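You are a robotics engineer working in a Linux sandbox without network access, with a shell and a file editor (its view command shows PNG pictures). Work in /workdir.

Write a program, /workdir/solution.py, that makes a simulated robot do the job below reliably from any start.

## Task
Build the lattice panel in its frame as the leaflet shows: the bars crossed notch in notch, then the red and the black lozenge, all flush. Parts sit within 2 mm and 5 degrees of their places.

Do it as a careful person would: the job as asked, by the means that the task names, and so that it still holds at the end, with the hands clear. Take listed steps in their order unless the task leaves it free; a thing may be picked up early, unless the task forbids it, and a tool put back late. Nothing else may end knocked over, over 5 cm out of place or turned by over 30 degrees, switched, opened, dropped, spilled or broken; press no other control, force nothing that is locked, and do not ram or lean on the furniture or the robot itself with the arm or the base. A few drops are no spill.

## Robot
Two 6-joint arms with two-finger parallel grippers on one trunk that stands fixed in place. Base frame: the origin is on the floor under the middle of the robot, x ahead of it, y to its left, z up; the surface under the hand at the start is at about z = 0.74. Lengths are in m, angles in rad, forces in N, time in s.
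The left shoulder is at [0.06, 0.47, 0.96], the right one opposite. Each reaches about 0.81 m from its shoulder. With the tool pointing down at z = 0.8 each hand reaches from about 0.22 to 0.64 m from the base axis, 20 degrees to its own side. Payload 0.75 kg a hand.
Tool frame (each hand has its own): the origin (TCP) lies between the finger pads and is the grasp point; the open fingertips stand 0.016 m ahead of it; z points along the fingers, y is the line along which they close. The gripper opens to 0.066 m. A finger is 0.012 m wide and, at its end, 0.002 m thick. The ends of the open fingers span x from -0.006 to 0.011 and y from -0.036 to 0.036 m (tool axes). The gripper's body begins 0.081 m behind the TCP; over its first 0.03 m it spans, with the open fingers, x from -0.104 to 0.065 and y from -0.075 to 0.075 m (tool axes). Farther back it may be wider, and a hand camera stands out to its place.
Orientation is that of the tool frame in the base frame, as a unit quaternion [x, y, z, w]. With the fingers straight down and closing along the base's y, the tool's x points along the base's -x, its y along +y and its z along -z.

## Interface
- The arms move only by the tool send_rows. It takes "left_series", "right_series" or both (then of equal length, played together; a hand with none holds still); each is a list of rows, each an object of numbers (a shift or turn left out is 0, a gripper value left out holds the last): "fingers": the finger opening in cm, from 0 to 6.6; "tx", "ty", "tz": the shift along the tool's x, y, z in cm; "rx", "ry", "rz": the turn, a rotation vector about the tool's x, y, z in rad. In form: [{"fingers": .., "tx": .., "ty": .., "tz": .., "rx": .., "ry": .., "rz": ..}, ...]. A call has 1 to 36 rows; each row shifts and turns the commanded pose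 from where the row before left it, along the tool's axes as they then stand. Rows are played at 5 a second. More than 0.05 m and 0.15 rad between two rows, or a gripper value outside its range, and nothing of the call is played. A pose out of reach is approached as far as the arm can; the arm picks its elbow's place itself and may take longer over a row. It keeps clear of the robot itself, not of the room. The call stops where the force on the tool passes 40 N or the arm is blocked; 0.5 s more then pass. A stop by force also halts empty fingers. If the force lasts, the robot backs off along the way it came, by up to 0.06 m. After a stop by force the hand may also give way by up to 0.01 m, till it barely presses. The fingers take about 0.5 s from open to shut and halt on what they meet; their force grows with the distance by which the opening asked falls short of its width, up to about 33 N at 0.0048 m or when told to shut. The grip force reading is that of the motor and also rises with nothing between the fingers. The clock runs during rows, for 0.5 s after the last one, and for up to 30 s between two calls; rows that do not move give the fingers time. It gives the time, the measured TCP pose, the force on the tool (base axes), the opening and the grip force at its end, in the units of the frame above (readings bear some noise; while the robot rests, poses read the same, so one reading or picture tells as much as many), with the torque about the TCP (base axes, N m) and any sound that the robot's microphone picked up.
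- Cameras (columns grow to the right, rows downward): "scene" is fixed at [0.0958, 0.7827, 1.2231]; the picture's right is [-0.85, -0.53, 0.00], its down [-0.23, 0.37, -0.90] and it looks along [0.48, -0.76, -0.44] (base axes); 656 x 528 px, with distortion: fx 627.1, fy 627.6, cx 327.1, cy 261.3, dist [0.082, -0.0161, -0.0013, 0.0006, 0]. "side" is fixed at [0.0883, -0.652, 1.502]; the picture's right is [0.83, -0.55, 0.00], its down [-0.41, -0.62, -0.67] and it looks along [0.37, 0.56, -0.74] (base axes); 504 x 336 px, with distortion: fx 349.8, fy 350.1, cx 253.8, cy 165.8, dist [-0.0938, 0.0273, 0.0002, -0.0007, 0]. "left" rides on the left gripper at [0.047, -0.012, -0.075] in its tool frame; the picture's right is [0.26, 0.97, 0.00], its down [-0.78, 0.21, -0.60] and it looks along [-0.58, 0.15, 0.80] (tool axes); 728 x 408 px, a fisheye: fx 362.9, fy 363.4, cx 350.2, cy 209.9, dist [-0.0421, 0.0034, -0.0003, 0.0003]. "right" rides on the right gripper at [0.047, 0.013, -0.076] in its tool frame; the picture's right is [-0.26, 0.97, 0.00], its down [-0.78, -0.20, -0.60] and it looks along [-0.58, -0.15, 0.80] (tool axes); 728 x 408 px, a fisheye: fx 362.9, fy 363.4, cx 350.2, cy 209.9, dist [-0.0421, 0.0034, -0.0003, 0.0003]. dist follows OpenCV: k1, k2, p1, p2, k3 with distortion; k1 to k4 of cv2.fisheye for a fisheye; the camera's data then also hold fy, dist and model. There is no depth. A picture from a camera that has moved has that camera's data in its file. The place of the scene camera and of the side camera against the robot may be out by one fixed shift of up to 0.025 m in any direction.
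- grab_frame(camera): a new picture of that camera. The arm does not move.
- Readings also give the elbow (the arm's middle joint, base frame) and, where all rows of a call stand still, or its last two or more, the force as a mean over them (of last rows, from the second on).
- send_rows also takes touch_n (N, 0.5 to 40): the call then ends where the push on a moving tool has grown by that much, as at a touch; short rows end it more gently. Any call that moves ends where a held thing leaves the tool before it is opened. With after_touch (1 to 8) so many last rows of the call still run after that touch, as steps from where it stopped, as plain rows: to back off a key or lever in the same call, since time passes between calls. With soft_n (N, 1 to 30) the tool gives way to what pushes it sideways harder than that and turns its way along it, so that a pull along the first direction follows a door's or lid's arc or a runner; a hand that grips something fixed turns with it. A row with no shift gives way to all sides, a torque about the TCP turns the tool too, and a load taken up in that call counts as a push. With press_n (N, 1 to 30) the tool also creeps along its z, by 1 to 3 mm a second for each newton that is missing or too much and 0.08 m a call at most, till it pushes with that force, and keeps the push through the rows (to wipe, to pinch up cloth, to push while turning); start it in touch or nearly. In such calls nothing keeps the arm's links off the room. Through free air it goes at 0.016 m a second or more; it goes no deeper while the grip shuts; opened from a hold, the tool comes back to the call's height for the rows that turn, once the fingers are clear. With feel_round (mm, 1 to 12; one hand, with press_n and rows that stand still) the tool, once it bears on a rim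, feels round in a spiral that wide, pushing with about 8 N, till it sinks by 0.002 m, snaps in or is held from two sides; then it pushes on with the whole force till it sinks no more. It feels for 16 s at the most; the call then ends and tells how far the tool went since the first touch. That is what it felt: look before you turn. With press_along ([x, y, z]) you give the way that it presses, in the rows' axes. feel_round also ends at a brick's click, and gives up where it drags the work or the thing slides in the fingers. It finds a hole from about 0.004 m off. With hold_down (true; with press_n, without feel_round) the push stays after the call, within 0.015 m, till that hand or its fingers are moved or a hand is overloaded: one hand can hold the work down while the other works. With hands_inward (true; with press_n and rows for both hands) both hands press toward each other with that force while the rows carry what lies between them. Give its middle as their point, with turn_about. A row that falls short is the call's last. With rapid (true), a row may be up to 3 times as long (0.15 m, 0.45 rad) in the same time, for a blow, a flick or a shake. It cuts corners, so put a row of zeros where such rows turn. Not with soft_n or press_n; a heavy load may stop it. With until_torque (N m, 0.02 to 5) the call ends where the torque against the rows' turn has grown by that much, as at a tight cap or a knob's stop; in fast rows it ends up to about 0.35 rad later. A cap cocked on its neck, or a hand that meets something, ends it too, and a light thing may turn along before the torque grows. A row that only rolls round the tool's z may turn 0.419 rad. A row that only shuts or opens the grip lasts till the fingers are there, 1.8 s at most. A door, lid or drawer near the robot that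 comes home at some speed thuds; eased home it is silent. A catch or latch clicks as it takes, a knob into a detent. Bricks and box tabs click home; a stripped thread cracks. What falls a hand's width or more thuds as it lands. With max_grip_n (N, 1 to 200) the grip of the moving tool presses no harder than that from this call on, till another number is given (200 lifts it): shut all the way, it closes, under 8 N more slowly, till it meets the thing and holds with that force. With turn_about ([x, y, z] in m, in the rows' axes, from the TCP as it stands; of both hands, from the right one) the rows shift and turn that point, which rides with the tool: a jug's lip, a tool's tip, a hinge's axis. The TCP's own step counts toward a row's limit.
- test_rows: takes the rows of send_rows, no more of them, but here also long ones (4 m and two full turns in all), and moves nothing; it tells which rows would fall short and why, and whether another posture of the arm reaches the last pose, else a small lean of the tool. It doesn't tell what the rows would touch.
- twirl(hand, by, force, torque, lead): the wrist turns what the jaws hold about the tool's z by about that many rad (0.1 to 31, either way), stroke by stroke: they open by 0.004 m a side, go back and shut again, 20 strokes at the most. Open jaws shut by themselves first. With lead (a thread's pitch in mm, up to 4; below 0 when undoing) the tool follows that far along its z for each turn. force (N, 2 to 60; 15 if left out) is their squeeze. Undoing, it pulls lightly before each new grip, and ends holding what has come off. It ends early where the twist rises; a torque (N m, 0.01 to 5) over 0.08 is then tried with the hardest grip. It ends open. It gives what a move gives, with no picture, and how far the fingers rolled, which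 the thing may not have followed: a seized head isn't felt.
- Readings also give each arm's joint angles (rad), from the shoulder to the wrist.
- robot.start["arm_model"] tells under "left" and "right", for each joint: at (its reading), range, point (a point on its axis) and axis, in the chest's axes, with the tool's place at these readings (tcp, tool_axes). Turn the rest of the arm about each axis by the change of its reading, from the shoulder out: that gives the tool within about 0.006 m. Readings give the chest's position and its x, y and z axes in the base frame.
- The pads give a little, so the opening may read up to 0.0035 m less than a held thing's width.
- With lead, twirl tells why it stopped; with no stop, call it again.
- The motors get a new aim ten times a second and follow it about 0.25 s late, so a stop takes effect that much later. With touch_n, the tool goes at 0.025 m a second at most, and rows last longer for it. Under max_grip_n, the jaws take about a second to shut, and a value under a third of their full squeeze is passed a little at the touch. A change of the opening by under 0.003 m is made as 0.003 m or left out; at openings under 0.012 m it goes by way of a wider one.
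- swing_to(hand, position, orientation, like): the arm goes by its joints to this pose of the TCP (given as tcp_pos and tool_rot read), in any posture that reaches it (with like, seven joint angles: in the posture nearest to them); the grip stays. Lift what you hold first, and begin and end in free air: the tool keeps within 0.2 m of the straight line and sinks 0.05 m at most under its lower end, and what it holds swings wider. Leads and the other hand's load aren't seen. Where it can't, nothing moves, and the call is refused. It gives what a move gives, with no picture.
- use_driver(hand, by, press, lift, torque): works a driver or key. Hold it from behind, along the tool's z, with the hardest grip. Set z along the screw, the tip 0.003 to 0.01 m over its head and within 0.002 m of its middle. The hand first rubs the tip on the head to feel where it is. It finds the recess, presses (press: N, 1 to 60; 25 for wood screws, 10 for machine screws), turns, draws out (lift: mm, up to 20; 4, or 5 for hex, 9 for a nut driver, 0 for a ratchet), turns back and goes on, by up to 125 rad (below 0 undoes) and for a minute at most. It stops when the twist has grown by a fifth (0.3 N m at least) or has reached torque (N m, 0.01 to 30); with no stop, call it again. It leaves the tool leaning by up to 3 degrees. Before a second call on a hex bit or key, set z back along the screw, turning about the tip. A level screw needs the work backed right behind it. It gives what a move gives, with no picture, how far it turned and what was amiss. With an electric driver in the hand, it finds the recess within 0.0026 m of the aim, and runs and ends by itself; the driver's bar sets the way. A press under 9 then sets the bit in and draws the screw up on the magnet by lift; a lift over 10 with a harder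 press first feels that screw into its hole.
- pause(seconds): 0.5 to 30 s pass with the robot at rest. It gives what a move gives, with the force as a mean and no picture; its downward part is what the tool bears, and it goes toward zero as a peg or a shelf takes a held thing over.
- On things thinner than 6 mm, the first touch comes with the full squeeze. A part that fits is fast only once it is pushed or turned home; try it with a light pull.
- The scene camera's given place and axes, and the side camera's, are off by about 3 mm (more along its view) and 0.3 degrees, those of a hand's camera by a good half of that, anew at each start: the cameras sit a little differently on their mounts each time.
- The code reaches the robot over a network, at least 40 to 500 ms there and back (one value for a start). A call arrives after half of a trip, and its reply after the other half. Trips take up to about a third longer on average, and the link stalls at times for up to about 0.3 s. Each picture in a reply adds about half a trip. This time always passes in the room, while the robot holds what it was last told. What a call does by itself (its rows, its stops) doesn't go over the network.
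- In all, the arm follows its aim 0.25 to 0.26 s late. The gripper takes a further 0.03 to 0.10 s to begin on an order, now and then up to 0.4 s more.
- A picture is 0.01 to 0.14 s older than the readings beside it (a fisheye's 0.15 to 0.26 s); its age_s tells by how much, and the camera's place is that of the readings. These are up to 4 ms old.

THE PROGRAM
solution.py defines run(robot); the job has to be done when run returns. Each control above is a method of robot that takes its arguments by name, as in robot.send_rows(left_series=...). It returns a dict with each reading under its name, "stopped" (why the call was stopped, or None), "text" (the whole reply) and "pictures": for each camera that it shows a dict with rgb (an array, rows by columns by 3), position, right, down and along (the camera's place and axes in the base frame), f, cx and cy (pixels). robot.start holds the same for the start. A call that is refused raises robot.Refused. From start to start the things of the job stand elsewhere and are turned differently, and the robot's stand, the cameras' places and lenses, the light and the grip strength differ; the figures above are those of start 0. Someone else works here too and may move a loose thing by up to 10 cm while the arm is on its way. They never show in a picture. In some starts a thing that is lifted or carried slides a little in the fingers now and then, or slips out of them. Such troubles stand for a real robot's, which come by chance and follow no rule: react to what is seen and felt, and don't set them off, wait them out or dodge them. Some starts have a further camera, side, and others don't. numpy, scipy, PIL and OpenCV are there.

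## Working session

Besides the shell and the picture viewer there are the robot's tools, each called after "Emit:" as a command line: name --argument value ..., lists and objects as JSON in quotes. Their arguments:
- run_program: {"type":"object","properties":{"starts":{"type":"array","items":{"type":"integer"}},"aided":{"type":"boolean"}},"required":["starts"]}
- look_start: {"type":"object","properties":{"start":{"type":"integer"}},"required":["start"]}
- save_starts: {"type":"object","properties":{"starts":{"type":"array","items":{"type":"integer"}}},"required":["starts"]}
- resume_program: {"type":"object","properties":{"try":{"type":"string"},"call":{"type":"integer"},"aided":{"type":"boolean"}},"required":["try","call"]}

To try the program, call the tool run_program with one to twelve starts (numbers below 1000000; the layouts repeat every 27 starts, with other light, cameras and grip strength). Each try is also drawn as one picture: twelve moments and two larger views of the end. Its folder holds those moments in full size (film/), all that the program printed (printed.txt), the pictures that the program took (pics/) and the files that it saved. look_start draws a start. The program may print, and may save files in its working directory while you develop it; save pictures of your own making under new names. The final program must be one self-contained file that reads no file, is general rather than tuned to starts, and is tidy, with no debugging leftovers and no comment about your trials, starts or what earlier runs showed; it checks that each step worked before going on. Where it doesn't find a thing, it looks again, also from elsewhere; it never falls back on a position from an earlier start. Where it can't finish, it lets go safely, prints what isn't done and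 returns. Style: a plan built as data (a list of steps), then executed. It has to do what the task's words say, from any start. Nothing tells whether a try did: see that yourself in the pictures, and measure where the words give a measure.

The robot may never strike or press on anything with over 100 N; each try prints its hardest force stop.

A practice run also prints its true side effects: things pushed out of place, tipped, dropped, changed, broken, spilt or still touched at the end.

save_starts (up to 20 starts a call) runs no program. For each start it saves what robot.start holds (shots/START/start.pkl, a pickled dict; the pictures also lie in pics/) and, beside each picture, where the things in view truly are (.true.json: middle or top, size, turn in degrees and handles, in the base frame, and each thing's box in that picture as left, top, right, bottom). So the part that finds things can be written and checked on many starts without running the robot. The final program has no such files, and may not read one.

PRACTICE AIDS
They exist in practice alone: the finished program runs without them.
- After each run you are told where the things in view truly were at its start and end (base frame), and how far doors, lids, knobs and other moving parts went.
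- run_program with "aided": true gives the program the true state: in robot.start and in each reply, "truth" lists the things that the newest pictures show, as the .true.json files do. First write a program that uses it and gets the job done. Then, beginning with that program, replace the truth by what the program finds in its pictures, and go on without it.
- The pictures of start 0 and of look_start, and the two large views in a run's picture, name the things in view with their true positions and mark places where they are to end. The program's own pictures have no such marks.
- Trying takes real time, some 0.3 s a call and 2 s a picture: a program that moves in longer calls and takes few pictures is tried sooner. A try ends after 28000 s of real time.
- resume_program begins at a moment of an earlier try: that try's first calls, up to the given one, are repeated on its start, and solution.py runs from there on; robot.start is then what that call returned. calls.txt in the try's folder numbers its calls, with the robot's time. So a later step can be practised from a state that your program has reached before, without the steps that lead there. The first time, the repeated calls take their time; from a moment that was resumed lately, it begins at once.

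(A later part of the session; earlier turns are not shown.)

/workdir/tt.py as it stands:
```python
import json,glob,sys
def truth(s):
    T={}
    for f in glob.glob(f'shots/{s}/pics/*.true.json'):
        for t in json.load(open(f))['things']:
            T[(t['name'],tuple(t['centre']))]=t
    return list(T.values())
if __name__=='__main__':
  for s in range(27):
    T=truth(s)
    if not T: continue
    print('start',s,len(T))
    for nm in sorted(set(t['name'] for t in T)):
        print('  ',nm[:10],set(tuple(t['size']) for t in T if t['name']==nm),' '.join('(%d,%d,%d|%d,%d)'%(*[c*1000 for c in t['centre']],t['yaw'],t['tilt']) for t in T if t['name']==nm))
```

View /workdir/v/a.png

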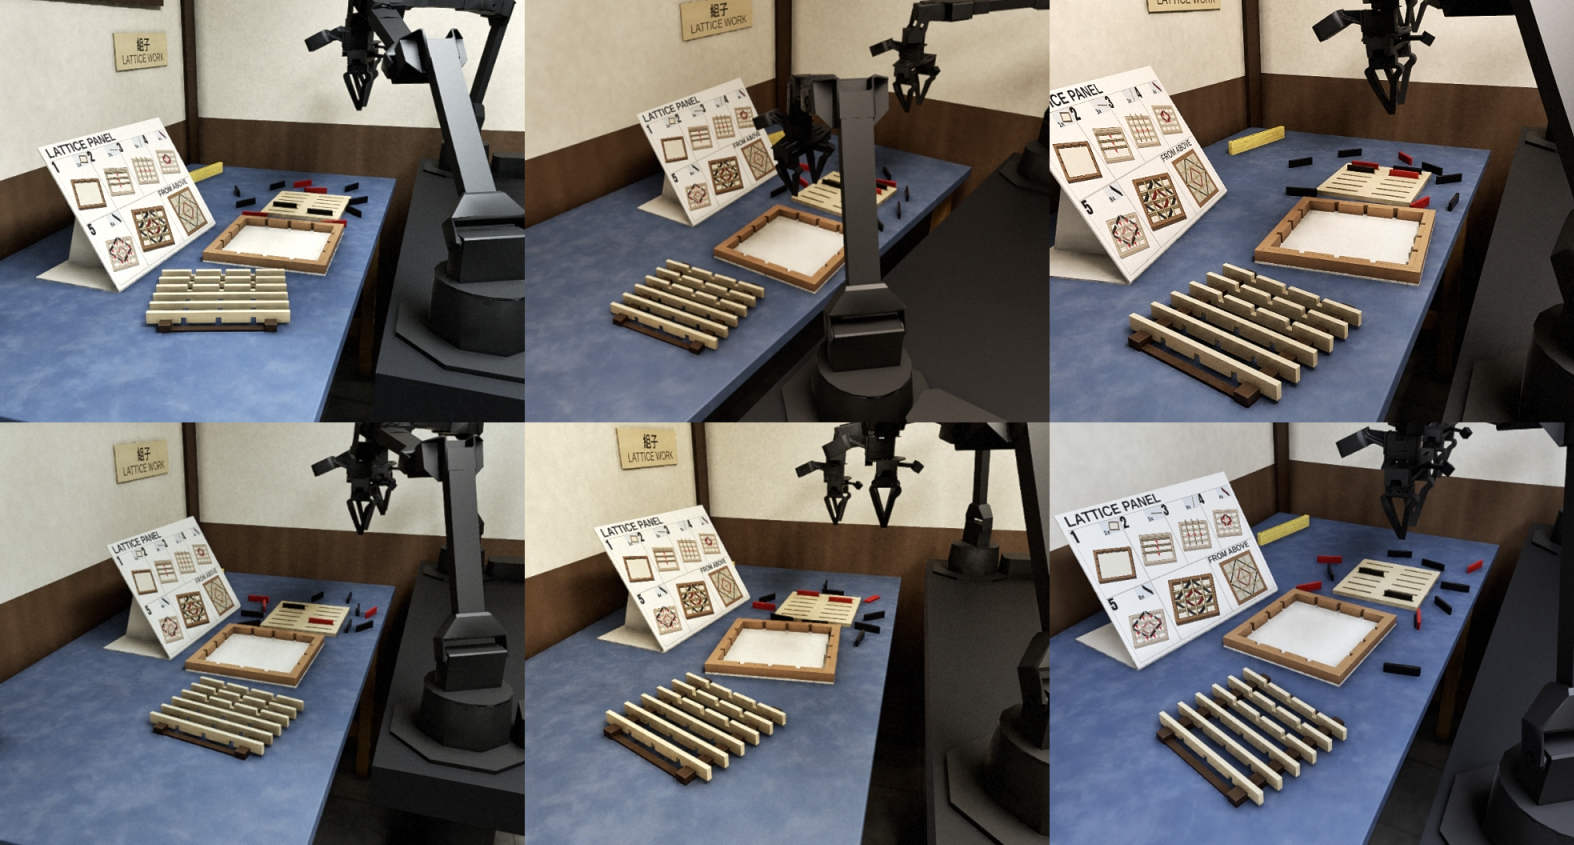

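```bash
mkdir -p /workdir/src && cd /workdir && cat > src/a_geom.py <<'E'
"""Builds the lattice panel: six notched bars, then the red and the black lozenge.

Poses are 4 x 4 matrices in the base frame. A part's x runs along it, y through its
thickness and z up; the frame's origin is the middle of its top.
"""
import itertools
from dataclasses import dataclass, field

import cv2
import numpy as np
from scipy.optimize import least_squares
from scipy.spatial.transform import Rotation

MM, DEG = 1e-3, np.pi / 180
X, Y, Z = np.eye(3)
HANDS = ("left", "right")

TABLE = 0.740
PANEL = TABLE + 24 * MM
PITCH = 58 * MM
FRAME_OUT, FRAME_IN = 132 * MM, 112 * MM


# ---------------------------------------------------------------- geometry

def turn(vector):
    return cv2.Rodrigues(np.asarray(vector, float))[0]


def rotvec(matrix):
    return Rotation.from_matrix(matrix).as_rotvec()


def pose(position=(0, 0, 0), rotation=np.eye(3)):
    out = np.eye(4)
    out[:3, :3], out[:3, 3] = rotation, position
    return out


def level(x, y, z, yaw):
    return pose((x, y, z), turn(Z * yaw))


def spin(axis, angle):
    return pose(rotation=turn(axis * angle))


def inverse(m):
    return pose(-m[:3, :3].T @ m[:3, 3], m[:3, :3].T)


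def carry(m, points):
    return np.asarray(points) @ m[:3, :3].T + m[:3, 3]


def nudged(m, step):
    """Shifts a pose by step[:3] and turns it about its own origin by step[3:] (base axes)."""
    return pose(m[:3, 3] + step[:3], turn(step[3:]) @ m[:3, :3])


def gap(a, b):
    """The step that nudges b into a."""
    return np.r_[a[:3, 3] - b[:3, 3], rotvec(a[:3, :3] @ b[:3, :3].T)]


def raised(m, height):
    return pose(Z * height) @ m


def yaw_of(m):
    return np.arctan2(m[1, 0], m[0, 0])


def wrap(angle, period=2 * np.pi):
    return (angle + period / 2) % period - period / 2


def norm(v):
    return np.linalg.norm(v, axis=-1)


def unit(v):
    return v / (norm(v)[..., None] + 1e-15)


def spread(m, shift, tilt, about=None):
    """Covariance of a step of m, given deviations along and about m's own axes."""
    axes = np.kron(np.eye(2), m[:3, :3])
    if about is not None:
        axes[:3, 3:] = np.cross(m[:3, :3].T, m[:3, 3] - about).T
    sigma = np.r_[np.ones(3) * shift * MM, np.ones(3) * tilt * DEG]
    return axes * sigma ** 2 @ axes.T


# ---------------------------------------------------------------- kinematics

UPPER_ARM, ELBOW_BEND, FOREARM, HAND_LENGTH = 0.30585, 0.196, 0.300, 0.1998
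SHOULDER = {"left": np.array([0.06, 0.47, 0.96]), "right": np.array([0.06, -0.47, 0.96])}
POINTING_DOWN = spin(Y, np.pi)


def forward(hand, q):
    waist = turn(Z * q[0])
    elbow = SHOULDER[hand] + waist @ turn(Y * (q[1] + ELBOW_BEND))[:, 2] * UPPER_ARM
    forearm = waist @ turn(Y * (q[1] + q[2]))
    tool = forearm @ turn(Z * q[3]) @ turn(Y * q[4]) @ turn(Z * q[5])
    return pose(elbow + forearm[:, 2] * FOREARM + tool[:, 2] * HAND_LENGTH, tool)


def wrist_of(hand, tool):
    return tool[..., :3, 3] - tool[..., :3, 2] * HAND_LENGTH - SHOULDER[hand]


def joints(hand, tool):
    w = wrist_of(hand, tool)
    cosine = (w @ w - UPPER_ARM ** 2 - FOREARM ** 2) / (2 * UPPER_ARM * FOREARM)
    bend = np.arccos(np.clip(cosine, -1, 1))
    waist = np.arctan2(w[1], w[0])
    lift = np.arctan2(norm(w[:2]), w[2]) - np.arctan2(FOREARM * np.sin(bend), UPPER_ARM + FOREARM * np.cos(bend))
    r = (turn(Z * waist) @ turn(Y * (lift + bend))).T @ tool[:3, :3]
    return np.array([waist, lift - ELBOW_BEND, bend + ELBOW_BEND, np.arctan2(r[1, 2], r[0, 2]),
                     np.arccos(np.clip(r[2, 2], -1, 1)), np.arctan2(r[2, 1], -r[2, 0])])


def hand_pose(position, yaw=0.0, lean=0.0, side=0.0):
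    """Fingers down and the camera behind them; lean points them ahead, side to the left."""
    return level(*position, yaw) @ spin(X, side) @ spin(Y, -lean) @ POINTING_DOWN


def read_pose(reading, hand):
    return pose(reading[hand + "_tcp_pos"], Rotation.from_quat(reading[hand + "_tool_rot"]).as_matrix())

E
cat > src/b_vision.py <<'E'

# ---------------------------------------------------------------- models of the things

def box(x0, x1, y0, y1, z0, z1):
    return np.array([(x0, y0), (x1, y0), (x1, y1), (x0, y1)]) * MM, z0 * MM, z1 * MM


def all_round(prisms):
    return [(outline @ turn(Z * k * np.pi / 2)[:2, :2].T, z0, z1) for outline, z0, z1 in prisms for k in range(4)]


def planes_of(prism):
    """Eight rows (normal, offset) that bound a prism."""
    outline, z0, z1 = prism
    sides = unit(np.cross(np.c_[np.roll(outline, -1, 0) - outline, np.zeros(len(outline))], Z))
    rows = [np.r_[n, n[:2] @ p] for n, p in zip(sides, outline)] + [np.r_[Z, z1], np.r_[-Z, -z0]]
    return np.array(rows + rows[-1:] * (8 - len(rows)))


class Shape:
    """Points along the edges of a union of prisms, and the coarse blocks that hide things behind it."""

    def __init__(self, cue, size, prisms, blocks, step):
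        self.cue, self.size = cue, np.array(size) * MM
        self.blocks = np.array([planes_of(b) for b in blocks])
        rows = []
        for prism in prisms:
            outline, z0, z1 = prism
            sides = planes_of(prism)[:len(outline), :3]
            for k, (a, b) in enumerate(zip(outline, np.roll(outline, -1, 0))):
                rows += self.sample(np.r_[a, z1], np.r_[b, z1], Z, sides[k], step)
                rows += self.sample(np.r_[a, z0], np.r_[b, z0], -Z, sides[k], step)
                rows += self.sample(np.r_[a, z0], np.r_[a, z1], sides[k - 1], sides[k], step)
        rows = np.array(rows)
        solids = np.array([planes_of(p) for p in prisms])
        for a, b in ((1, -1), (-1, 1)):
            beside = rows[:, 0] + 1e-4 * (a * rows[:, 2] + b * rows[:, 3])
            rows = rows[~(solids[..., :3] @ beside.T < solids[..., 3:]).all(1).any(0)]
        self.edges = rows

    @staticmethod
    def sample(a, b, face, other_face, step):
        count = max(2, int(norm(b - a) / (step * MM)))
        return [(a + (b - a) * t, unit(b - a), face, other_face) for t in (np.arange(count) + 0.5) / count]


def bar_shape():
    cuts = [-119.5, -62.3, -53.7, -4.3, 4.3, 53.7, 62.3, 119.5]
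    prisms = [box(-119.5, 119.5, -4, 4, -10, 0)] + [box(a, b, -4, 4, 0, 10) for a, b in zip(cuts[::2], cuts[1::2])]
    return Shape("bar", (239, 8, 20), prisms, [box(-119.5, 119.5, -4, 4, -10, 10)], 2.5)


def slat_shape(cue):
    prism = np.array([(-34.5, 0), (-31, -3.5), (31, -3.5), (34.5, 0), (31, 3.5), (-31, 3.5)]) * MM, -9.5 * MM, 9.5 * MM
    return Shape(cue, (69, 7, 19), [prism], [prism], 1.3)


def frame_shape():
    cuts = [-112, -62.6, -53.4, -4.6, 4.6, 53.4, 62.6, 120]
    rail = [box(120, 132, -120, 132, -20, 0)] + [box(112, 120, a, b, -20, 0) for a, b in zip(cuts[::2], cuts[1::2])]
    shape = Shape("frame", (264, 264, 20), all_round(rail), all_round([box(112, 132, -132, 132, -20, 0)]), 3.5)
    points = shape.edges[:, 0]
    outer = np.abs(points[:, :2]).max(1)
    shape.edges = shape.edges[(points[:, 2] > -0.1 * MM) | (outer < FRAME_IN + 0.1 * MM)]
    return shape


def finger_outline(opening):
    """Edge points of both fingers in the tool frame, as rows of a Shape's edges."""
    a, b, c, d, e = np.array([(8.24, 0.08, 15.67), (-1.42, -0.06, 15.32), (-21.43, 5.58, -40),
                              (8.24, 1.86, 15.67), (15.48, 17.3, -20)]) * MM
    rows = np.array(Shape.sample(a, b, Z, Z, 1) + Shape.sample(b, b + 0.6 * (c - b), -X, -X, 1.5)
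                    + Shape.sample(d, d + 0.8 * (e - d), Y, Y, 1.5))
    rows[:, 0, 1] += opening / 2
    return np.concatenate([rows, rows * (1, -1, 1)])


SHAPES = {"frame": frame_shape(), "bar": bar_shape(), "red": slat_shape("red"), "black": slat_shape("black")}
FINGER_HULLS = [
    np.array([(8.3, 0, 15.7), (8.3, 1.8, 15.7), (-1.5, 0, 15.4), (-1.5, 1.8, 15.4), (-28, 7.4, -58), (-28, 28, -58),
              (19.5, 26, -39.5), (18.3, 6, -39.5), (18, 28, -60), (19, 8, -60)]) * MM,
    np.array([(17 + 11.5 * np.cos(a), y, -52 + 11.5 * np.sin(a)) for a in np.arange(0, 6.2, 0.62) for y in (7, 29)]
             + list(itertools.product((-25, 20), (7, 29), (-60, -85)))) * MM]


# ---------------------------------------------------------------- pictures

def ramp(value, zero, one):
    return np.clip((value - zero) / (one - zero), 0, 1)


def lookup(image, pixels):
    flat = pixels.reshape(len(pixels), -1, 2).astype(np.float32)
    values = cv2.remap(image, flat[..., 0], flat[..., 1], cv2.INTER_LINEAR, borderMode=cv2.BORDER_CONSTANT)
    return values.reshape(pixels.shape[:-1] + image.shape[2:])


class View:
    """A hand camera's picture, with the joint angles and the finger opening that go with it."""

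    def __init__(self, hand, picture, reading):
        self.hand, self.rgb = hand, picture["rgb"]
        self.focal = np.array([picture["f"], picture["fy"]])
        self.centre = np.array([picture["cx"], picture["cy"]])
        self.distortion = np.r_[picture["dist"][::-1], 1]
        self.opening = reading[hand + "_grip_width"]
        tool = read_pose(reading, hand)
        self.q = joints(hand, tool)
        u, _, vt = np.linalg.svd(np.array([picture["right"], picture["down"], picture["along"]]).T)
        self.camera = pose(picture["position"], u @ vt)
        self.mount = inverse(tool) @ self.camera
        self.cast = np.zeros(3)
        self.clear, self.maps = None, {}

    def calibrate(self, model):
        self.tool, self.mount = model.tool(self.q), model.mount
        self.camera = self.tool @ self.mount
        self.cast, self.maps = model.cast, {}
        self.clear = np.zeros(self.rgb.shape[:2], np.float32)
        cv2.circle(self.clear, tuple(self.centre.astype(int).tolist()), 372, 1, -1)
        for hull, side in itertools.product(FINGER_HULLS, (1, -1)):
            points = (hull + Y * self.opening / 2) * (1, side, 1)
            points = np.concatenate([(points[:, None] * t + points * (1 - t)).reshape(-1, 3) for t in (0.25, 0.5)])
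            cv2.fillConvexPoly(self.clear, cv2.convexHull(self.pixels(carry(self.tool, points)).astype(np.int32)), 0)
        self.clear = cv2.erode(self.clear, np.ones((7, 7), np.uint8), borderValue=0)
        return self

    @property
    def eye(self):
        return self.camera[:3, 3]

    def pixels(self, points):
        local = (points - self.eye) @ self.camera[:3, :3]
        radius = np.hypot(local[..., 0], local[..., 1]) + 1e-12
        angle = np.minimum(np.arctan2(radius, local[..., 2]), 1.6)
        scale = angle * np.polyval(self.distortion, angle ** 2) / radius
        return local[..., :2] * scale[..., None] * self.focal + self.centre

    def colours(self):
        """Log brightness and the red-green and green-blue log ratios, without the camera's cast."""
        logs = np.log(cv2.GaussianBlur(self.rgb.astype(np.float32), (0, 0), 0.9) + 8) - self.cast.astype(np.float32)
        return logs.max(2), logs[..., 0] - logs[..., 1], logs[..., 1] - logs[..., 2]

    def cue(self, name):
        """How much each pixel looks like the named material, from 0 to 1."""
        if not self.maps:
            light, rg, gb = self.colours()
            lit = ramp(light, np.log(32), np.log(52))
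            self.maps = {
                "frame": ramp(rg, 0.12, 0.22) * ramp(gb, 0.12, 0.27) * ramp(rg, 0.8, 0.6) * lit,
                "table": ramp(rg + gb, -0.2, -0.35) * lit,
                "red": ramp(rg, 0.45, 0.8),
                "bar": ramp(rg + gb, -0.2, -0.05) * ramp(rg, 0.25, 0.12) * ramp(light, np.log(70), np.log(150)),
                "black": ramp(light, np.log(115), np.log(70)) * ramp(rg + gb, -0.4, -0.2) * ramp(rg, 0.45, 0.25),
                "finger": ramp(light, np.log(150), np.log(40))}
        return self.maps[name].astype(np.float32, copy=False)


def hidden(eye, points, scenery):
    """Which points lie behind the blocks of the (shape, pose) pairs."""
    out = np.zeros(len(points), bool)
    for shape, place in scenery:
        back = inverse(place)
        start, end = carry(back, points), carry(back, eye)
        normals, offsets = shape.blocks[..., :3], shape.blocks[..., 3:] - 0.05 * MM
        room, rate = offsets - normals @ start.T, normals @ (end - start).T + 1e-12
        reach = room / rate
        out |= (np.where(rate < 0, reach, 0).max(1).clip(0) < np.where(rate > 0, reach, 1).min(1)).any(0)
    return out


# ---------------------------------------------------------------- fitting models to pictures

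@dataclass
class Fit:
    pose: np.ndarray
    information: np.ndarray = field(default_factory=lambda: np.zeros((6, 6)))
    seen: float = 0.0       # the share of the outline that is in view
    support: float = 0.0    # the share of that which lies on an edge of the right colour


def visible_edges(view, shape, place, scenery):
    """The edge points that the view can show, their tangents, outward directions, and which are outline."""
    points = carry(place, shape.edges[:, 0])
    tangent, face, other_face = (shape.edges[:, k] @ place[:3, :3].T for k in (1, 2, 3))
    sight = unit(view.eye - points)
    facing = np.array([(sight * face).sum(1), (sight * other_face).sum(1)])
    outward = unit(np.cross(tangent, sight))
    outward *= np.sign((outward * (face + other_face)).sum(1))[:, None]
    keep = (facing.max(0) > 0) & (np.abs((tangent * sight).sum(1)) < 0.97)
    keep[keep] = ~hidden(view.eye, points[keep], [(shape, place)])
    rim = keep & (facing.min(0) <= 0)
    rim[rim] = ~hidden(view.eye, (points + 0.4 * MM * outward - 0.04 * sight)[rim], [(shape, place)])
    whole = max(rim.sum(), 1)
    keep &= rim | (np.abs(facing).min(0) > 0.07)
    keep &= lookup(view.clear, view.pixels(points)) > 0.5
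    keep[keep] = ~hidden(view.eye, points[keep], scenery)
    return points[keep], tangent[keep], outward[keep], rim[keep], (rim & keep).sum() / whole


def find_edges(view, cue, points, tangent, outward, rim, radius):
    """Searches across each edge point; gives the pixels found, the normals there and which are good."""
    at = view.pixels(points)
    along = unit(view.pixels(points + 1e-4 * tangent) - at)
    normal = along[:, ::-1] * (-1, 1)
    normal *= np.sign(((view.pixels(points + 1e-4 * outward) - at) * normal).sum(1))[:, None]
    offsets = np.arange(-radius - 3, radius + 3.1, 0.5)
    line = at[:, None] + normal[:, None] * offsets[:, None]
    material = lookup(view.cue(cue), line)
    rows = np.arange(len(at))
    if radius > 3:
        drop = cv2.filter2D(material, -1, np.r_[np.ones(6), 0, -np.ones(6)][None] / 6)[:, 6:-6]
        best = (drop - 0.25 * np.abs(offsets[6:-6]) / radius).argmax(1)
        return line[rows, best + 6], normal, rim & (drop[rows, best] > 0.3)
    colour = np.mean([lookup(view.rgb, line + k * along[:, None]) for k in (-1, 0, 1)], 0)
    contrast = norm(np.roll(colour, -2, 1) - np.roll(colour, 2, 1))
    best = contrast[:, 6:-6].argmax(1) + 6
    before, peak, after = (contrast[rows, best + k] for k in (-1, 0, 1))
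    shift = offsets[best] + 0.25 * np.clip((before - after) / (before - 2 * peak + after - 1e-6), -2, 2)
    good = (peak > 14) & (peak >= before) & (peak >= after) & (material[rows, best - 5] > 0.3)
    return at + normal * shift[:, None], normal, good


def refine(view, place, guess, covariance, points, found, normal, scale):
    """Robust Gauss-Newton steps that bring the points onto the edges found for them."""
    local, prior = carry(inverse(place), points), np.linalg.inv(covariance)
    for k in range(5):
        points = carry(place, local)
        at = view.pixels(points)
        miss = ((at - found) * normal).sum(1)
        slope = np.stack([((view.pixels(points + 1e-5 * axis) - at) * normal).sum(1) for axis in (X, Y, Z)], 1) / 1e-5
        jacobian = np.c_[slope, np.cross(points - place[:3, 3], slope)]
        sigma = max(0.6, scale / (1.5 + k))
        weight = 0.25 / (sigma * (1 + (miss / sigma) ** 2)) ** 2
        information = jacobian.T * weight @ jacobian
        place = nudged(place, -np.linalg.solve(information + prior, jacobian.T @ (weight * miss) + prior @ gap(place, guess)))
    return place, information, miss


def fit(view, shape, guess, covariance, scenery=(), radii=(12, 6, 3, 2), start=None):
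    """Moves a shape from the guess onto its edges in the picture."""
    place = guess if start is None else start
    for radius in radii:
        points, tangent, outward, rim, seen = visible_edges(view, shape, place, scenery)
        if rim.sum() < 12:
            return Fit(guess)
        found, normal, good = find_edges(view, shape.cue, points, tangent, outward, rim, radius)
        place, information, miss = refine(view, place, guess, covariance, points[good], found[good], normal[good], radius)
    return Fit(place, information, seen, (rim[good] & (np.abs(miss) < 1.2)).sum() / rim.sum())


def fit_fingers(view, mount):
    """The tool's pose in the camera's frame, from the fingers' outline."""
    view.camera = np.eye(4)
    place = guess = inverse(mount)
    edges = finger_outline(view.opening)
    for radius in (16, 8, 3, 2):
        points, tangent, outward = carry(place, edges[:, 0]), edges[:, 1] @ place[:3, :3].T, edges[:, 2] @ place[:3, :3].T
        found, normal, good = find_edges(view, "finger", points, tangent, outward, np.ones(len(points), bool), radius)
        place, information, _ = refine(view, place, guess, spread(guess, 2, 0.3, np.zeros(3)),
                                       points[good], found[good], normal[good], radius)
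    return Fit(place, information)


# ---------------------------------------------------------------- searching the table

CELL = 2 * MM


class Ground:
    """A grid over a stretch of the table, onto which pictures are laid out."""

    def __init__(self, x0, x1, y0, y1):
        self.origin = np.array([x0, y0])
        self.points = np.stack(np.meshgrid(np.arange(x0, x1, CELL), np.arange(y0, y1, CELL), indexing="ij"), -1)

    def average(self, views, cue, height):
        """The cue's mean over the views at this height, and how well each spot is seen."""
        points = np.dstack([self.points, np.full(self.points.shape[:2], height)])
        total = weights = 0
        for view in views:
            at, sight = view.pixels(points), view.eye - points
            weight = lookup(view.clear, at) * ramp(sight[..., 2] / norm(sight), 0.4, 0.85) * ramp(norm(sight), 0.75, 0.4)
            total, weights = total + weight * lookup(view.cue(cue), at), weights + weight
        return total / (weights + 1e-6), np.minimum(weights * 4, 1)

    def matches(self, views, shape, height, yaws, count):
        """The best level poses of a shape that lie apart from each other, each with a score up to 1."""
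        mean, known = self.average(views, shape.cue, height)
        evidence = ((mean - 0.5) * known).astype(np.float32)
        scores = np.array([cv2.filter2D(evidence, -1, template(shape, yaw), borderType=cv2.BORDER_CONSTANT) for yaw in yaws])
        score, yaw_at, out = scores.max(0), np.asarray(yaws)[scores.argmax(0)], []
        for _ in range(count):
            at = np.unravel_index(score.argmax(), score.shape)
            place = level(*self.points[at], height, yaw_at[at])
            out.append((float(score[at]), place))
            local = np.abs((self.points - place[:2, 3]) @ place[:2, :2])
            score[(local < shape.size[:2] / 2 + (10 * MM, 15 * MM)).all(-1)] = -1
        return out


def template(shape, yaw):
    """A kernel that favours the shape's material inside its outline and none around it."""
    half = shape.size[:2] / 2
    ticks = np.arange(-int(norm(half + 16 * MM) / CELL), int(norm(half + 16 * MM) / CELL) + 1) * CELL
    local = np.stack(np.meshgrid(ticks, ticks, indexing="ij"), -1) @ turn(Z * yaw)[:2, :2]
    outside = (np.abs(local) - half).max(-1)
    if shape.cue == "frame":
        outside = np.maximum(outside, FRAME_IN - FRAME_OUT - outside)
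    core = ramp(outside, 1 * MM, -1 * MM)
    around = ramp(np.abs(outside - 12 * MM), 4 * MM, 2 * MM)
    return (core / core.sum() - around / around.sum()).astype(np.float32)


# ---------------------------------------------------------------- calibration

@dataclass
class ArmModel:
    """What turns joint readings into the true poses of a hand and its camera."""
    hand: str
    mount: np.ndarray
    offsets: np.ndarray = field(default_factory=lambda: np.zeros(9))
    cast: np.ndarray = field(default_factory=lambda: np.zeros(3))

    def tool(self, q):
        return pose(self.offsets[6:]) @ forward(self.hand, q + self.offsets[:6])

    def joints(self, tool):
        return joints(self.hand, pose(-self.offsets[6:]) @ tool) - self.offsets[:6]


def camera_spread(view, place, shift, tilt):
    """How a thing's pose seems to vary because the camera's pose is uncertain."""
    return spread(place, shift, tilt, view.eye)


def whitener(information, slack):
    return np.linalg.inv(np.linalg.cholesky(np.linalg.inv(information + 1e-3 * np.eye(6)) + slack))


def solve_arms(given, frame, sightings, finger_fits):
    """Joint offsets, camera mounts and the frame's pose that best explain the sightings."""
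    prior = np.r_[np.array([15, 15, 20, 30, 30, 45]) * 1e-3, np.ones(3) * 1.5 * MM, np.ones(3) * 2 * MM, np.ones(3) * 0.3 * DEG]

    def unpack(v):
        models = {}
        for hand, own in zip(HANDS, v[3:].reshape(2, -1) * prior):
            models[hand] = ArmModel(hand, nudged(given[hand].mount, own[9:]), own[:9], given[hand].cast)
        return models, nudged(frame, np.array([v[0], v[1], 0, 0, 0, v[2]]) * 0.03)

    def misses(v):
        models, place = unpack(v)
        out = [v]
        for view, camera, found, white in sightings:
            model = models[view.hand]
            out.append(white @ gap(camera @ inverse(model.tool(view.q) @ model.mount) @ place, found))
        for hand, found, white in finger_fits:
            out.append(white @ gap(inverse(models[hand].mount), found))
        return np.concatenate(out)

    solution = least_squares(misses, np.zeros(33), loss="soft_l1", f_scale=2.0, max_nfev=15)
    return unpack(solution.x)


def calibrate(views):
    """Calibrates both arms on the pictures of the frame; gives their models and the frame's pose."""
    given, finger_fits = {}, []
    for hand in HANDS:
        own = [v for v in views if v.hand == hand]
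        given[hand] = ArmModel(hand, nudged(own[0].mount, np.mean([gap(v.mount, own[0].mount) for v in own], 0)))
        for view in own:
            found = fit_fingers(view, given[hand].mount)
            finger_fits.append((hand, found.pose, whitener(found.information, spread(found.pose, 1.0, 0.5))))
    for view in views:
        view.calibrate(given[view.hand])
    shape, starts = SHAPES["frame"], {}
    for hand in HANDS:
        own = [v for v in views if v.hand == hand]
        starts[hand] = Ground(0.25, 0.85, -0.35, 0.45).matches(own, shape, PANEL, np.arange(-45, 45, 3) * DEG, 1)[0][1]
    frame = starts["left"]
    for shift, tilt, radii in ((8, 2.5, (40, 24, 12, 6, 3, 2)), (3, 1, (16, 8, 3, 2))):
        sightings = []
        for view in views:
            guess = starts[view.hand]
            found = fit(view, shape, guess, camera_spread(view, guess, shift, tilt), radii=radii)
            if found.seen > 0.15 and found.support > 0.55:
                slack = camera_spread(view, guess, 0.5, 0.15) + spread(guess, 0.05, 0.02)
                sightings.append((view, view.camera, found.pose, whitener(found.information, slack)))
        models, frame = solve_arms(given, frame, sightings, finger_fits)
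        starts = dict.fromkeys(HANDS, frame)
        for view in views:
            view.calibrate(models[view.hand])
    return models, frame, sightings

E
cat > lib.py <<'E'
import glob,pickle,time,json,sys,os
for _f in sorted(glob.glob('/workdir/src/[a-y]_*.py')): exec(compile(open(_f).read(),_f,'exec'))
from tt import truth
np.set_printoptions(precision=2,suppress=True,linewidth=170)
def oldviews(path): return [View(l['h'],l['pic'],l['r']) for l in pickle.load(open(path,'rb')) if 'pic' in l]
def big(v,z=2): return cv2.resize(v.rgb[...,::-1],None,fx=z,fy=z,interpolation=cv2.INTER_CUBIC)
def dots(im,uv,col,z=2,r=8):
    for u in uv:
        if abs(u).max()<2000: cv2.circle(im,(int((u[0]+.5)*z*8-4),int((u[1]+.5)*z*8-4)),r,col,-1,cv2.LINE_AA,3)
    return im
def show(v,items,z=2,im=None,scen=()):
    im=big(v,z) if im is None else im
    for sh,pl in items:
        P,t,o,rim,seen=visible_edges(v,sh,pl,[s for s in list(items)+list(scen) if s[1] is not pl])
        if len(P)==0: continue
        f,n,good=find_edges(v,sh.cue,P,t,o,rim,2);uv=v.pixels(P);ok=good&(abs(((f-uv)*n).sum(1))<1.2)
        dots(im,uv[ok&rim],(0,255,0),z);dots(im,uv[ok&~rim],(255,255,0),z);dots(im,uv[~ok&rim],(0,0,255),z);dots(im,uv[~ok&~rim],(255,0,255),z,5)
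    return im
def sheet(ims,n,name='v/a.png',scale=1):
    ims=list(ims);ims+=[ims[0]*0]*(-len(ims)%n)
    im=np.vstack([np.hstack(ims[i:i+n]) for i in range(0,len(ims),n)])
    cv2.imwrite(name,cv2.resize(im,None,fx=scale,fy=scale,interpolation=cv2.INTER_AREA))
E
cat > dev/b1.py <<'E'
from lib import *
for s in (1,8,14,19,22,26):
    V=oldviews(f'runs/007_start{s}/log.pkl');t=time.time()
    m0={h:[v for v in V if v.hand==h][0].mount for h in HANDS}
    M,F,S=calibrate(V);tf=[t for t in truth(s) if 'frame' in t['name']][0]
    print(s,'t%.1f'%(time.time()-t),F[:3,3]*1e3,'%.1f'%(yaw_of(F)/DEG),tf['centre'],tf['yaw'],len(S))
    for h in HANDS:
        print('  ',h,M[h].offsets*1e3,gap(M[h].mount,m0[h])*1e3)
        print('     ',np.array([norm(w@gap(c@inverse(v.camera)@F,f)) for v,c,f,w in S if v.hand==h]),[V.index(v) for v,*_ in S if v.hand==h])
    pickle.dump((M,F),open(f'v/cal{s}.pkl','wb'))
E
PYTHONPATH=. python3 dev/b1.py
```

```text
Traceback (most recent call last):
  File "/workdir/dev/b1.py", line 1, in <module>
    from lib import *
  File "/workdir/lib.py", line 2, in <module>
    for _f in sorted(glob.glob('/workdir/src/[a-y]_*.py')): exec(compile(open(_f).read(),_f,'exec'))
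                                                            ~~~~^^^^^^^^^^^^^^^^^^^^^^^^^^^^^^^^^^^^
  File "/workdir/src/a_geom.py", line 9, in <module>
    import cv2
ModuleNotFoundError: No module named 'cv2'
```

```bash
cd /workdir; echo $PYTHONPATH; PYTHONPATH=$PYTHONPATH:. python3 dev/b1.py; cat > r <<'E'
#!/bin/bash
cd /workdir; PYTHONPATH=$PYTHONPATH:/workdir python3 "$@"
E
chmod +x r
```

```text
1 t4.5 [601.55 101.89 764.  ] 8.3 [0.601, 0.1, 0.752] -82.0 12
   left [-17.39   3.07  -0.42  48.64 -11.57 -41.49  -0.13   0.29   0.39] [ 1.09 -0.72 -1.83 -1.44 -2.69 -1.21]
      [0.89 0.56 1.56 0.79 1.62 1.36 1.77 0.54] [0, 1, 2, 3, 4, 6, 7, 8]
   right [  4.69   0.41   8.2  -11.42  27.15  11.59   0.13  -0.28   0.94] [ 0.05  1.23 -0.74  0.38  0.56 -2.67]
      [0.59 1.74 1.81 2.63] [9, 11, 12, 16]
8 t4.7 [533.22  44.08 764.  ] -1.2 [0.534, 0.041, 0.752] -92.0 16
   left [  2.34  -4.55  14.18   1.74  -2.9  -20.35   0.03   0.71   0.01] [ 1.1   0.53 -2.26 -4.18 -6.89 -1.41]
      [1.48 1.81 1.48 2.74 2.08 1.94 3.18 1.96] [0, 1, 2, 3, 4, 6, 7, 8]
   right [-0.02  0.51 -5.02 25.91 -3.68 25.2  -0.03 -0.71 -0.68] [-1.06 -1.43  0.16  0.8  -2.41 -0.51]
      [1.21 0.8  1.29 0.65 0.65 2.7  0.91 0.54] [9, 10, 11, 13, 14, 15, 16, 17]
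14 t4.2 [497.67 -13.13 764.  ] -5.1 [0.498, -0.007, 0.752] -94.0 10
   left [-17.5    3.06  -6.25   7.83 -31.56  14.68  -0.35   0.17  -0.79] [-0.64  0.33  2.69 -0.72 -1.42  1.4 ]
      [0.84 0.66 1.18 1.15 0.55 1.14 0.74 0.78] [0, 1, 2, 4, 5, 6, 7, 8]
   right [-26.08  -5.24  10.59  35.55  23.58 -48.85   0.34  -0.18   0.28] [ 2.6   0.   -2.18  2.77 -2.17  0.38]
      [1.98 1.87] [12, 16]
19 t4.0 [478.52  34.66 764.  ] 3.4 [0.497, 0.047, 0.752] 5.0 6
   left [-48.01   2.92  -0.51  64.45  29.24  30.09  -0.07  -1.44  -0.09] [-0.04 -1.18 -2.42  1.42 -1.16 -1.08]
      [0.66 1.03 1.18 1.39 0.97] [0, 1, 2, 3, 7]
   right [35.89 18.42  3.05 55.47  0.41 86.14  0.07  1.44 -0.06] [-2.27  0.22 -0.4  -0.88 -1.14  1.8 ]
      [1.7] [14]
22 t4.8 [471.85 147.2  764.  ] -0.4 [0.468, 0.164, 0.752] -90.0 13
   left [-18.87  -0.52  -3.08   6.87 -46.57 -40.94  -0.05  -9.72  -0.68] [-3.31  1.21  1.83 -3.48  0.14 -0.79]
      [1.1  0.59 1.1  1.08 0.99 1.25 1.08 0.82] [0, 1, 2, 4, 5, 6, 7, 8]
   right [ 13.03  25.88 -19.9   23.96   1.54  26.95   0.05   9.68   0.79] [ 4.53  0.52 -1.31  4.   -6.3   1.31]
      [2.32 3.47 4.2  1.16 4.03] [9, 10, 11, 13, 15]
26 t4.3 [539.25 -37.25 764.  ] 3.4 [0.545, -0.043, 0.752] -88.0 9
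   left [ 32.92  11.16 -38.51 -17.9   22.71  33.66   0.42   0.75   0.35] [ 0.88  1.39  0.62 -0.52  1.43 -4.48]
      [1.6  2.18] [2, 5]
   right [ 30.1   -1.48   9.52 -37.01 -31.36   9.33  -0.44  -0.72   0.69] [ 0.06  0.31 -0.14  1.19 -2.37 -0.65]
      [1.32 1.17 0.7  0.74 1.56 1.7  0.72] [9, 10, 11, 12, 13, 16, 17]
```

```bash
cd /workdir; cat > dev/b2.py <<'E'
from lib import *
s=int(sys.argv[1]);V=oldviews(f'runs/007_start{s}/log.pkl');M,F=pickle.load(open(f'v/cal{s}.pkl','rb'))
ims=[]
for i in map(int,sys.argv[2:]):
    v=V[i].calibrate(M[V[i].hand]);f=fit(v,SHAPES['frame'],F,camera_spread(v,F,8,2.5),radii=(40,24,12,6,3,2));print(i,f.seen,f.support)
    ims+= [show(v,[(SHAPES['frame'],f.pose)],1),cv2.cvtColor((v.cue('frame')*200*v.clear+55*v.clear).astype(np.uint8),cv2.COLOR_GRAY2BGR)]
sheet(ims,2)
E
./r dev/b2.py 19 6 8 10 16
```

```text
6 0.888631090487239 0.5221932114882507
8 0.5568627450980392 0.5105633802816901
10 0.655328798185941 0.1695501730103806
16 0.5353728489483748 0.43214285714285716
```

View /workdir/v/a.png

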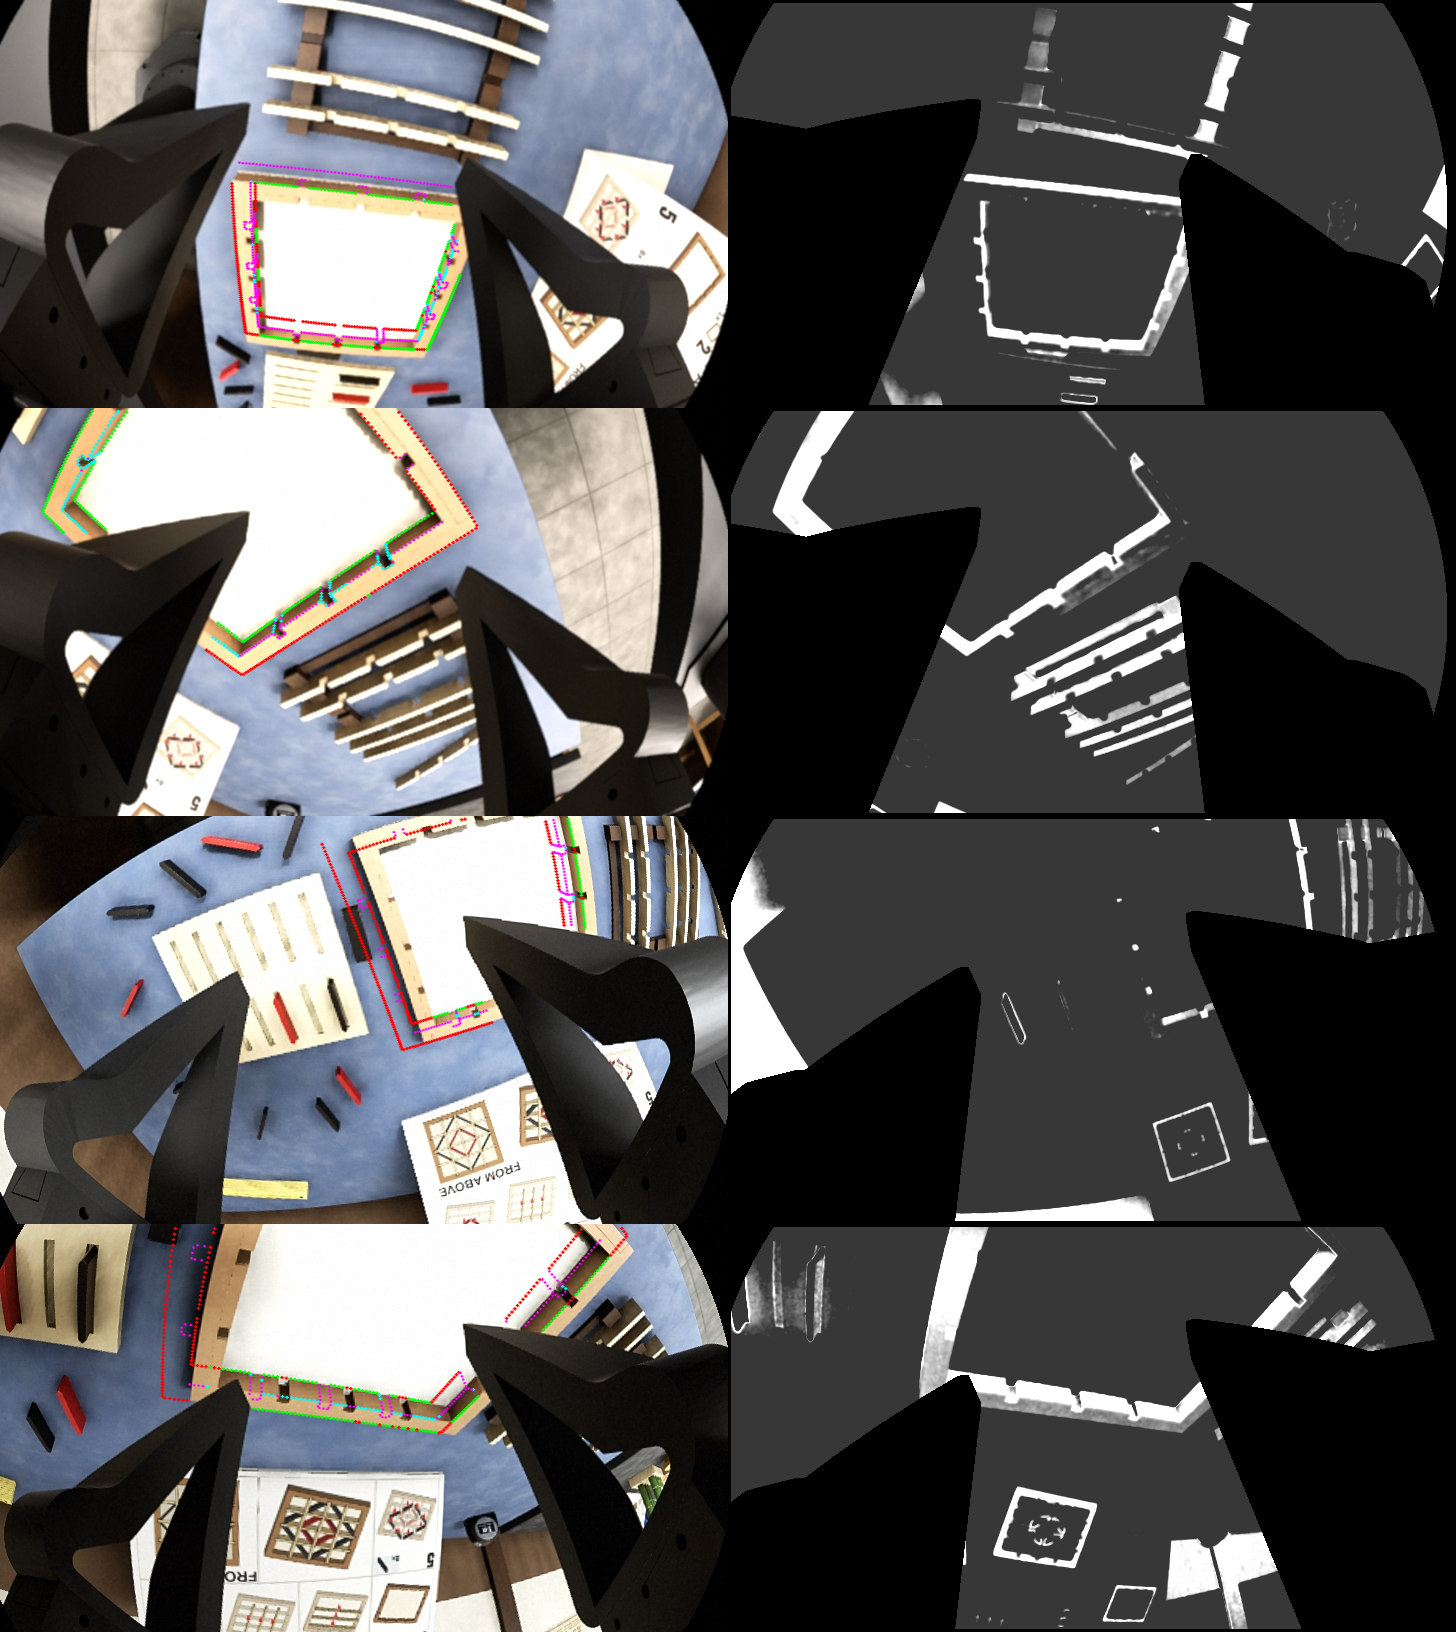

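```bash
cd /workdir; python3 - <<'E'
s=open('src/b_vision.py').read()
s=s.replace('"frame": ramp(rg, 0.12, 0.22) * ramp(gb, 0.12, 0.27) * ramp(rg, 0.8, 0.6) * lit','"frame": ramp(rg + gb, 0.12, 0.3) * ramp(rg, 0.8, 0.6) * lit')
open('src/b_vision.py','w').write(s)
E
./r dev/b1.py
cat > dev/b3.py <<'E'
from lib import *
# colours of materials per camera
for s in (1,8,14,19,22,26):
    V=oldviews(f'runs/007_start{s}/log.pkl');M,F=pickle.load(open(f'v/cal{s}.pkl','rb'))
    for h in HANDS:
        acc={}
        for v in V:
            if v.hand!=h: continue
            v.calibrate(M[h]);l,rg,gb=v.colours();C=np.dstack([np.exp(l)-8,rg,gb]).astype(np.float32)
            t=np.linspace(-.11,.11,12)
            pts={'top':carry(F,np.vstack([np.c_[t,t*0+.126,t*0]@turn(Z*k*np.pi/2) for k in range(4)])),'paper':carry(F,np.c_[t*.7,t*.7,t*0-.02])}
            for T in truth(s):
                if 'frame' in T['name']: continue
                k=T['name'].split()[0];P=level(*T['centre'][:2],T['foot_top_z'][1],T['yaw']*DEG)
                pts[k]=np.vstack([pts.get(k,np.zeros((0,3))),carry(P,[(x,0,0) for x in((-.02,0,.02) if k!='notched' else(-.09,-.03,.03,.09))])])
            for k,P in pts.items():
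                uv=v.pixels(P);ok=(lookup(v.clear,uv)>.5)&(norm(P-v.eye)<.45);acc.setdefault(k,[]).append(lookup(C,uv)[ok])
            m=(v.cue('table')>.5)&(v.clear>0);acc.setdefault('table',[]).append(C[m][::50])
        print(s,h[0],' '.join('%s %d,%.2f,%.2f'%(k[:3],*np.median(np.vstack(a),0)) for k,a in acc.items() if len(np.vstack(a))))
E
./r dev/b3.py
```

```text
1 t4.5 [597.76  95.67 764.  ] 7.7 [0.601, 0.1, 0.752] -82.0 14
   left [-26.43   0.33   3.41  48.68 -12.8  -39.58  -0.28  -1.13   0.04] [ 1.12 -0.64 -1.79 -1.12 -2.52 -1.15]
      [1.08 0.65 1.56 1.42 2.52 1.65 1.49 0.6 ] [0, 1, 2, 3, 4, 6, 7, 8]
   right [-6.44  3.85 -2.34 -6.23 46.41  6.26  0.28  1.13  0.76] [-0.21  1.07 -0.76 -0.48  1.01 -2.81]
      [0.68 0.9  0.88 0.49 2.03 1.13] [9, 10, 11, 12, 15, 16]
8 t4.3 [533.39  44.15 764.  ] -1.1 [0.534, 0.041, 0.752] -92.0 16
   left [  2.24  -4.82  14.76   1.6   -3.86 -21.39   0.03   0.81   0.08] [ 1.03  0.59 -2.27 -4.29 -6.42 -1.42]
      [1.33 1.84 1.55 2.57 2.18 1.79 3.36 1.99] [0, 1, 2, 3, 4, 6, 7, 8]
   right [ 0.08  1.28 -6.12 25.45 -3.32 24.74 -0.02 -0.81 -0.6 ] [-1.05 -1.4   0.16  0.68 -2.47 -0.52]
      [1.16 0.71 1.24 0.61 0.7  1.55 0.96 0.5 ] [9, 10, 11, 13, 14, 15, 16, 17]
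14 t4.3 [497.83 -12.9  764.  ] -5.1 [0.498, -0.007, 0.752] -94.0 16
   left [-17.2    3.14  -6.27   7.93 -31.62  14.86  -0.36   0.28  -0.77] [-0.65  0.33  2.69 -0.68 -1.46  1.4 ]
      [0.85 0.68 1.16 1.19 0.57 1.1  0.68 0.92] [0, 1, 2, 4, 5, 6, 7, 8]
   right [-22.64  -0.37   1.91  24.73  31.91 -38.76   0.36  -0.28   0.41] [ 2.72  0.11 -2.11  2.5  -4.89  0.39]
      [1.41 1.07 0.74 0.4  0.51 0.52 0.72 0.79] [9, 10, 11, 13, 14, 15, 16, 17]
19 t4.6 [493.28  51.01 764.  ] 5.4 [0.497, 0.047, 0.752] 5.0 16
   left [-16.71   8.6   -7.85  66.7   32.62  24.56  -0.26   0.35   0.67] [-0.25 -0.91 -2.58  1.63 -1.57 -1.01]
      [ 1.1   0.67  0.96  2.35 11.49  2.57  1.6   1.04] [0, 1, 2, 3, 5, 6, 7, 8]
   right [-7.9  -0.12 -7.14 46.93 15.82  6.38  0.27 -0.34 -0.47] [-2.38  0.22 -0.45 -2.03  0.41  1.48]
      [1.17 1.6  1.58 1.15 1.25 1.45 0.91 1.56] [9, 10, 11, 13, 14, 15, 16, 17]
22 t5.1 [474.63 152.11 764.  ] 0.0 [0.468, 0.164, 0.752] -90.0 15
   left [ -9.83  -1.2   -2.14   6.79 -47.14 -40.3   -0.08  -8.57  -0.75] [-3.32  1.18  1.83 -3.75  0.16 -0.82]
      [1.06 0.62 1.08 0.81 0.75 1.11 1.03 0.88] [0, 1, 2, 4, 5, 6, 7, 8]
   right [  2.15  14.07 -38.87  23.17  25.14   8.75   0.08   8.54  -0.88] [ 4.48  0.82 -1.17  5.04 -3.97  1.55]
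      [3.5  2.3  3.41 1.56 3.51 6.64 3.5 ] [9, 10, 11, 13, 15, 16, 17]
26 t3.9 [545.86 -41.57 764.  ] 2.6 [0.545, -0.043, 0.752] -88.0 14
   left [-18.95   3.79  -4.06  57.75  -4.94 -14.5   -0.02  -1.28  -0.27] [ 0.64  1.45  0.56 -1.22  2.7  -4.73]
      [0.63 0.58 1.05 1.99 1.95 0.22] [0, 1, 2, 6, 7, 8]
   right [ 17.16  -0.99   8.98 -37.5  -31.59   9.62   0.02   1.28   0.69] [-0.14  0.41 -0.15  1.49 -2.06 -0.58]
      [1.44 1.29 0.73 0.78 1.09 1.32 1.66 0.89] [9, 10, 11, 12, 13, 15, 16, 17]
1 l top 214,0.19,0.30 pap 254,0.00,0.02 not 156,0.04,0.08 red 180,1.12,0.09 bla 67,-0.01,-0.12 tab 146,-0.09,-0.21
1 r top 232,0.17,0.28 pap 254,0.00,0.00 red 182,0.31,0.19 bla 54,-0.03,-0.14 tab 137,-0.10,-0.21
8 l top 207,0.23,0.36 pap 254,0.00,0.03 not 234,0.03,0.12 red 181,1.27,0.26 bla 34,0.11,0.13 tab 135,-0.11,-0.19
8 r top 212,0.23,0.33 pap 254,0.00,0.01 not 248,0.01,0.10 red 160,1.23,0.18 bla 41,0.10,0.03 tab 112,-0.09,-0.20
14 l top 221,0.22,0.34 pap 254,0.00,0.01 not 103,0.09,0.21 red 144,1.52,0.14 bla 36,0.13,0.16 tab 153,-0.12,-0.20
14 r top 191,0.14,0.27 pap 247,-0.02,-0.01 not 83,0.07,0.23 red 116,0.98,-0.09 bla 26,-0.07,-0.09 tab 127,-0.18,-0.25
19 l top 253,0.19,0.32 pap 254,-0.00,0.00 not 208,0.04,0.09 red 218,0.73,0.02 bla 226,0.06,0.22 tab 142,-0.10,-0.19
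19 r top 224,0.13,0.23 pap 254,0.00,0.00 not 239,0.01,0.05 red 141,0.64,0.06 bla 47,0.07,0.09 tab 157,-0.14,-0.20
22 l top 232,0.19,0.33 pap 254,0.00,-0.00 not 73,0.16,0.08 red 132,1.61,0.08 bla 81,0.00,-0.05 tab 146,-0.11,-0.20
22 r top 185,0.11,0.12 pap 254,-0.00,0.00 red 150,0.46,-0.13 bla 31,0.11,0.03 tab 139,-0.08,-0.20
26 l top 213,0.13,0.28 pap 254,-0.03,0.00 not 248,-0.00,0.06 red 211,0.90,0.05 tab 177,-0.15,-0.22
26 r top 203,0.18,0.30 pap 234,0.02,0.02 not 191,0.05,0.13 red 173,1.20,0.12 bla 37,0.14,0.18 tab 101,-0.10,-0.19
```

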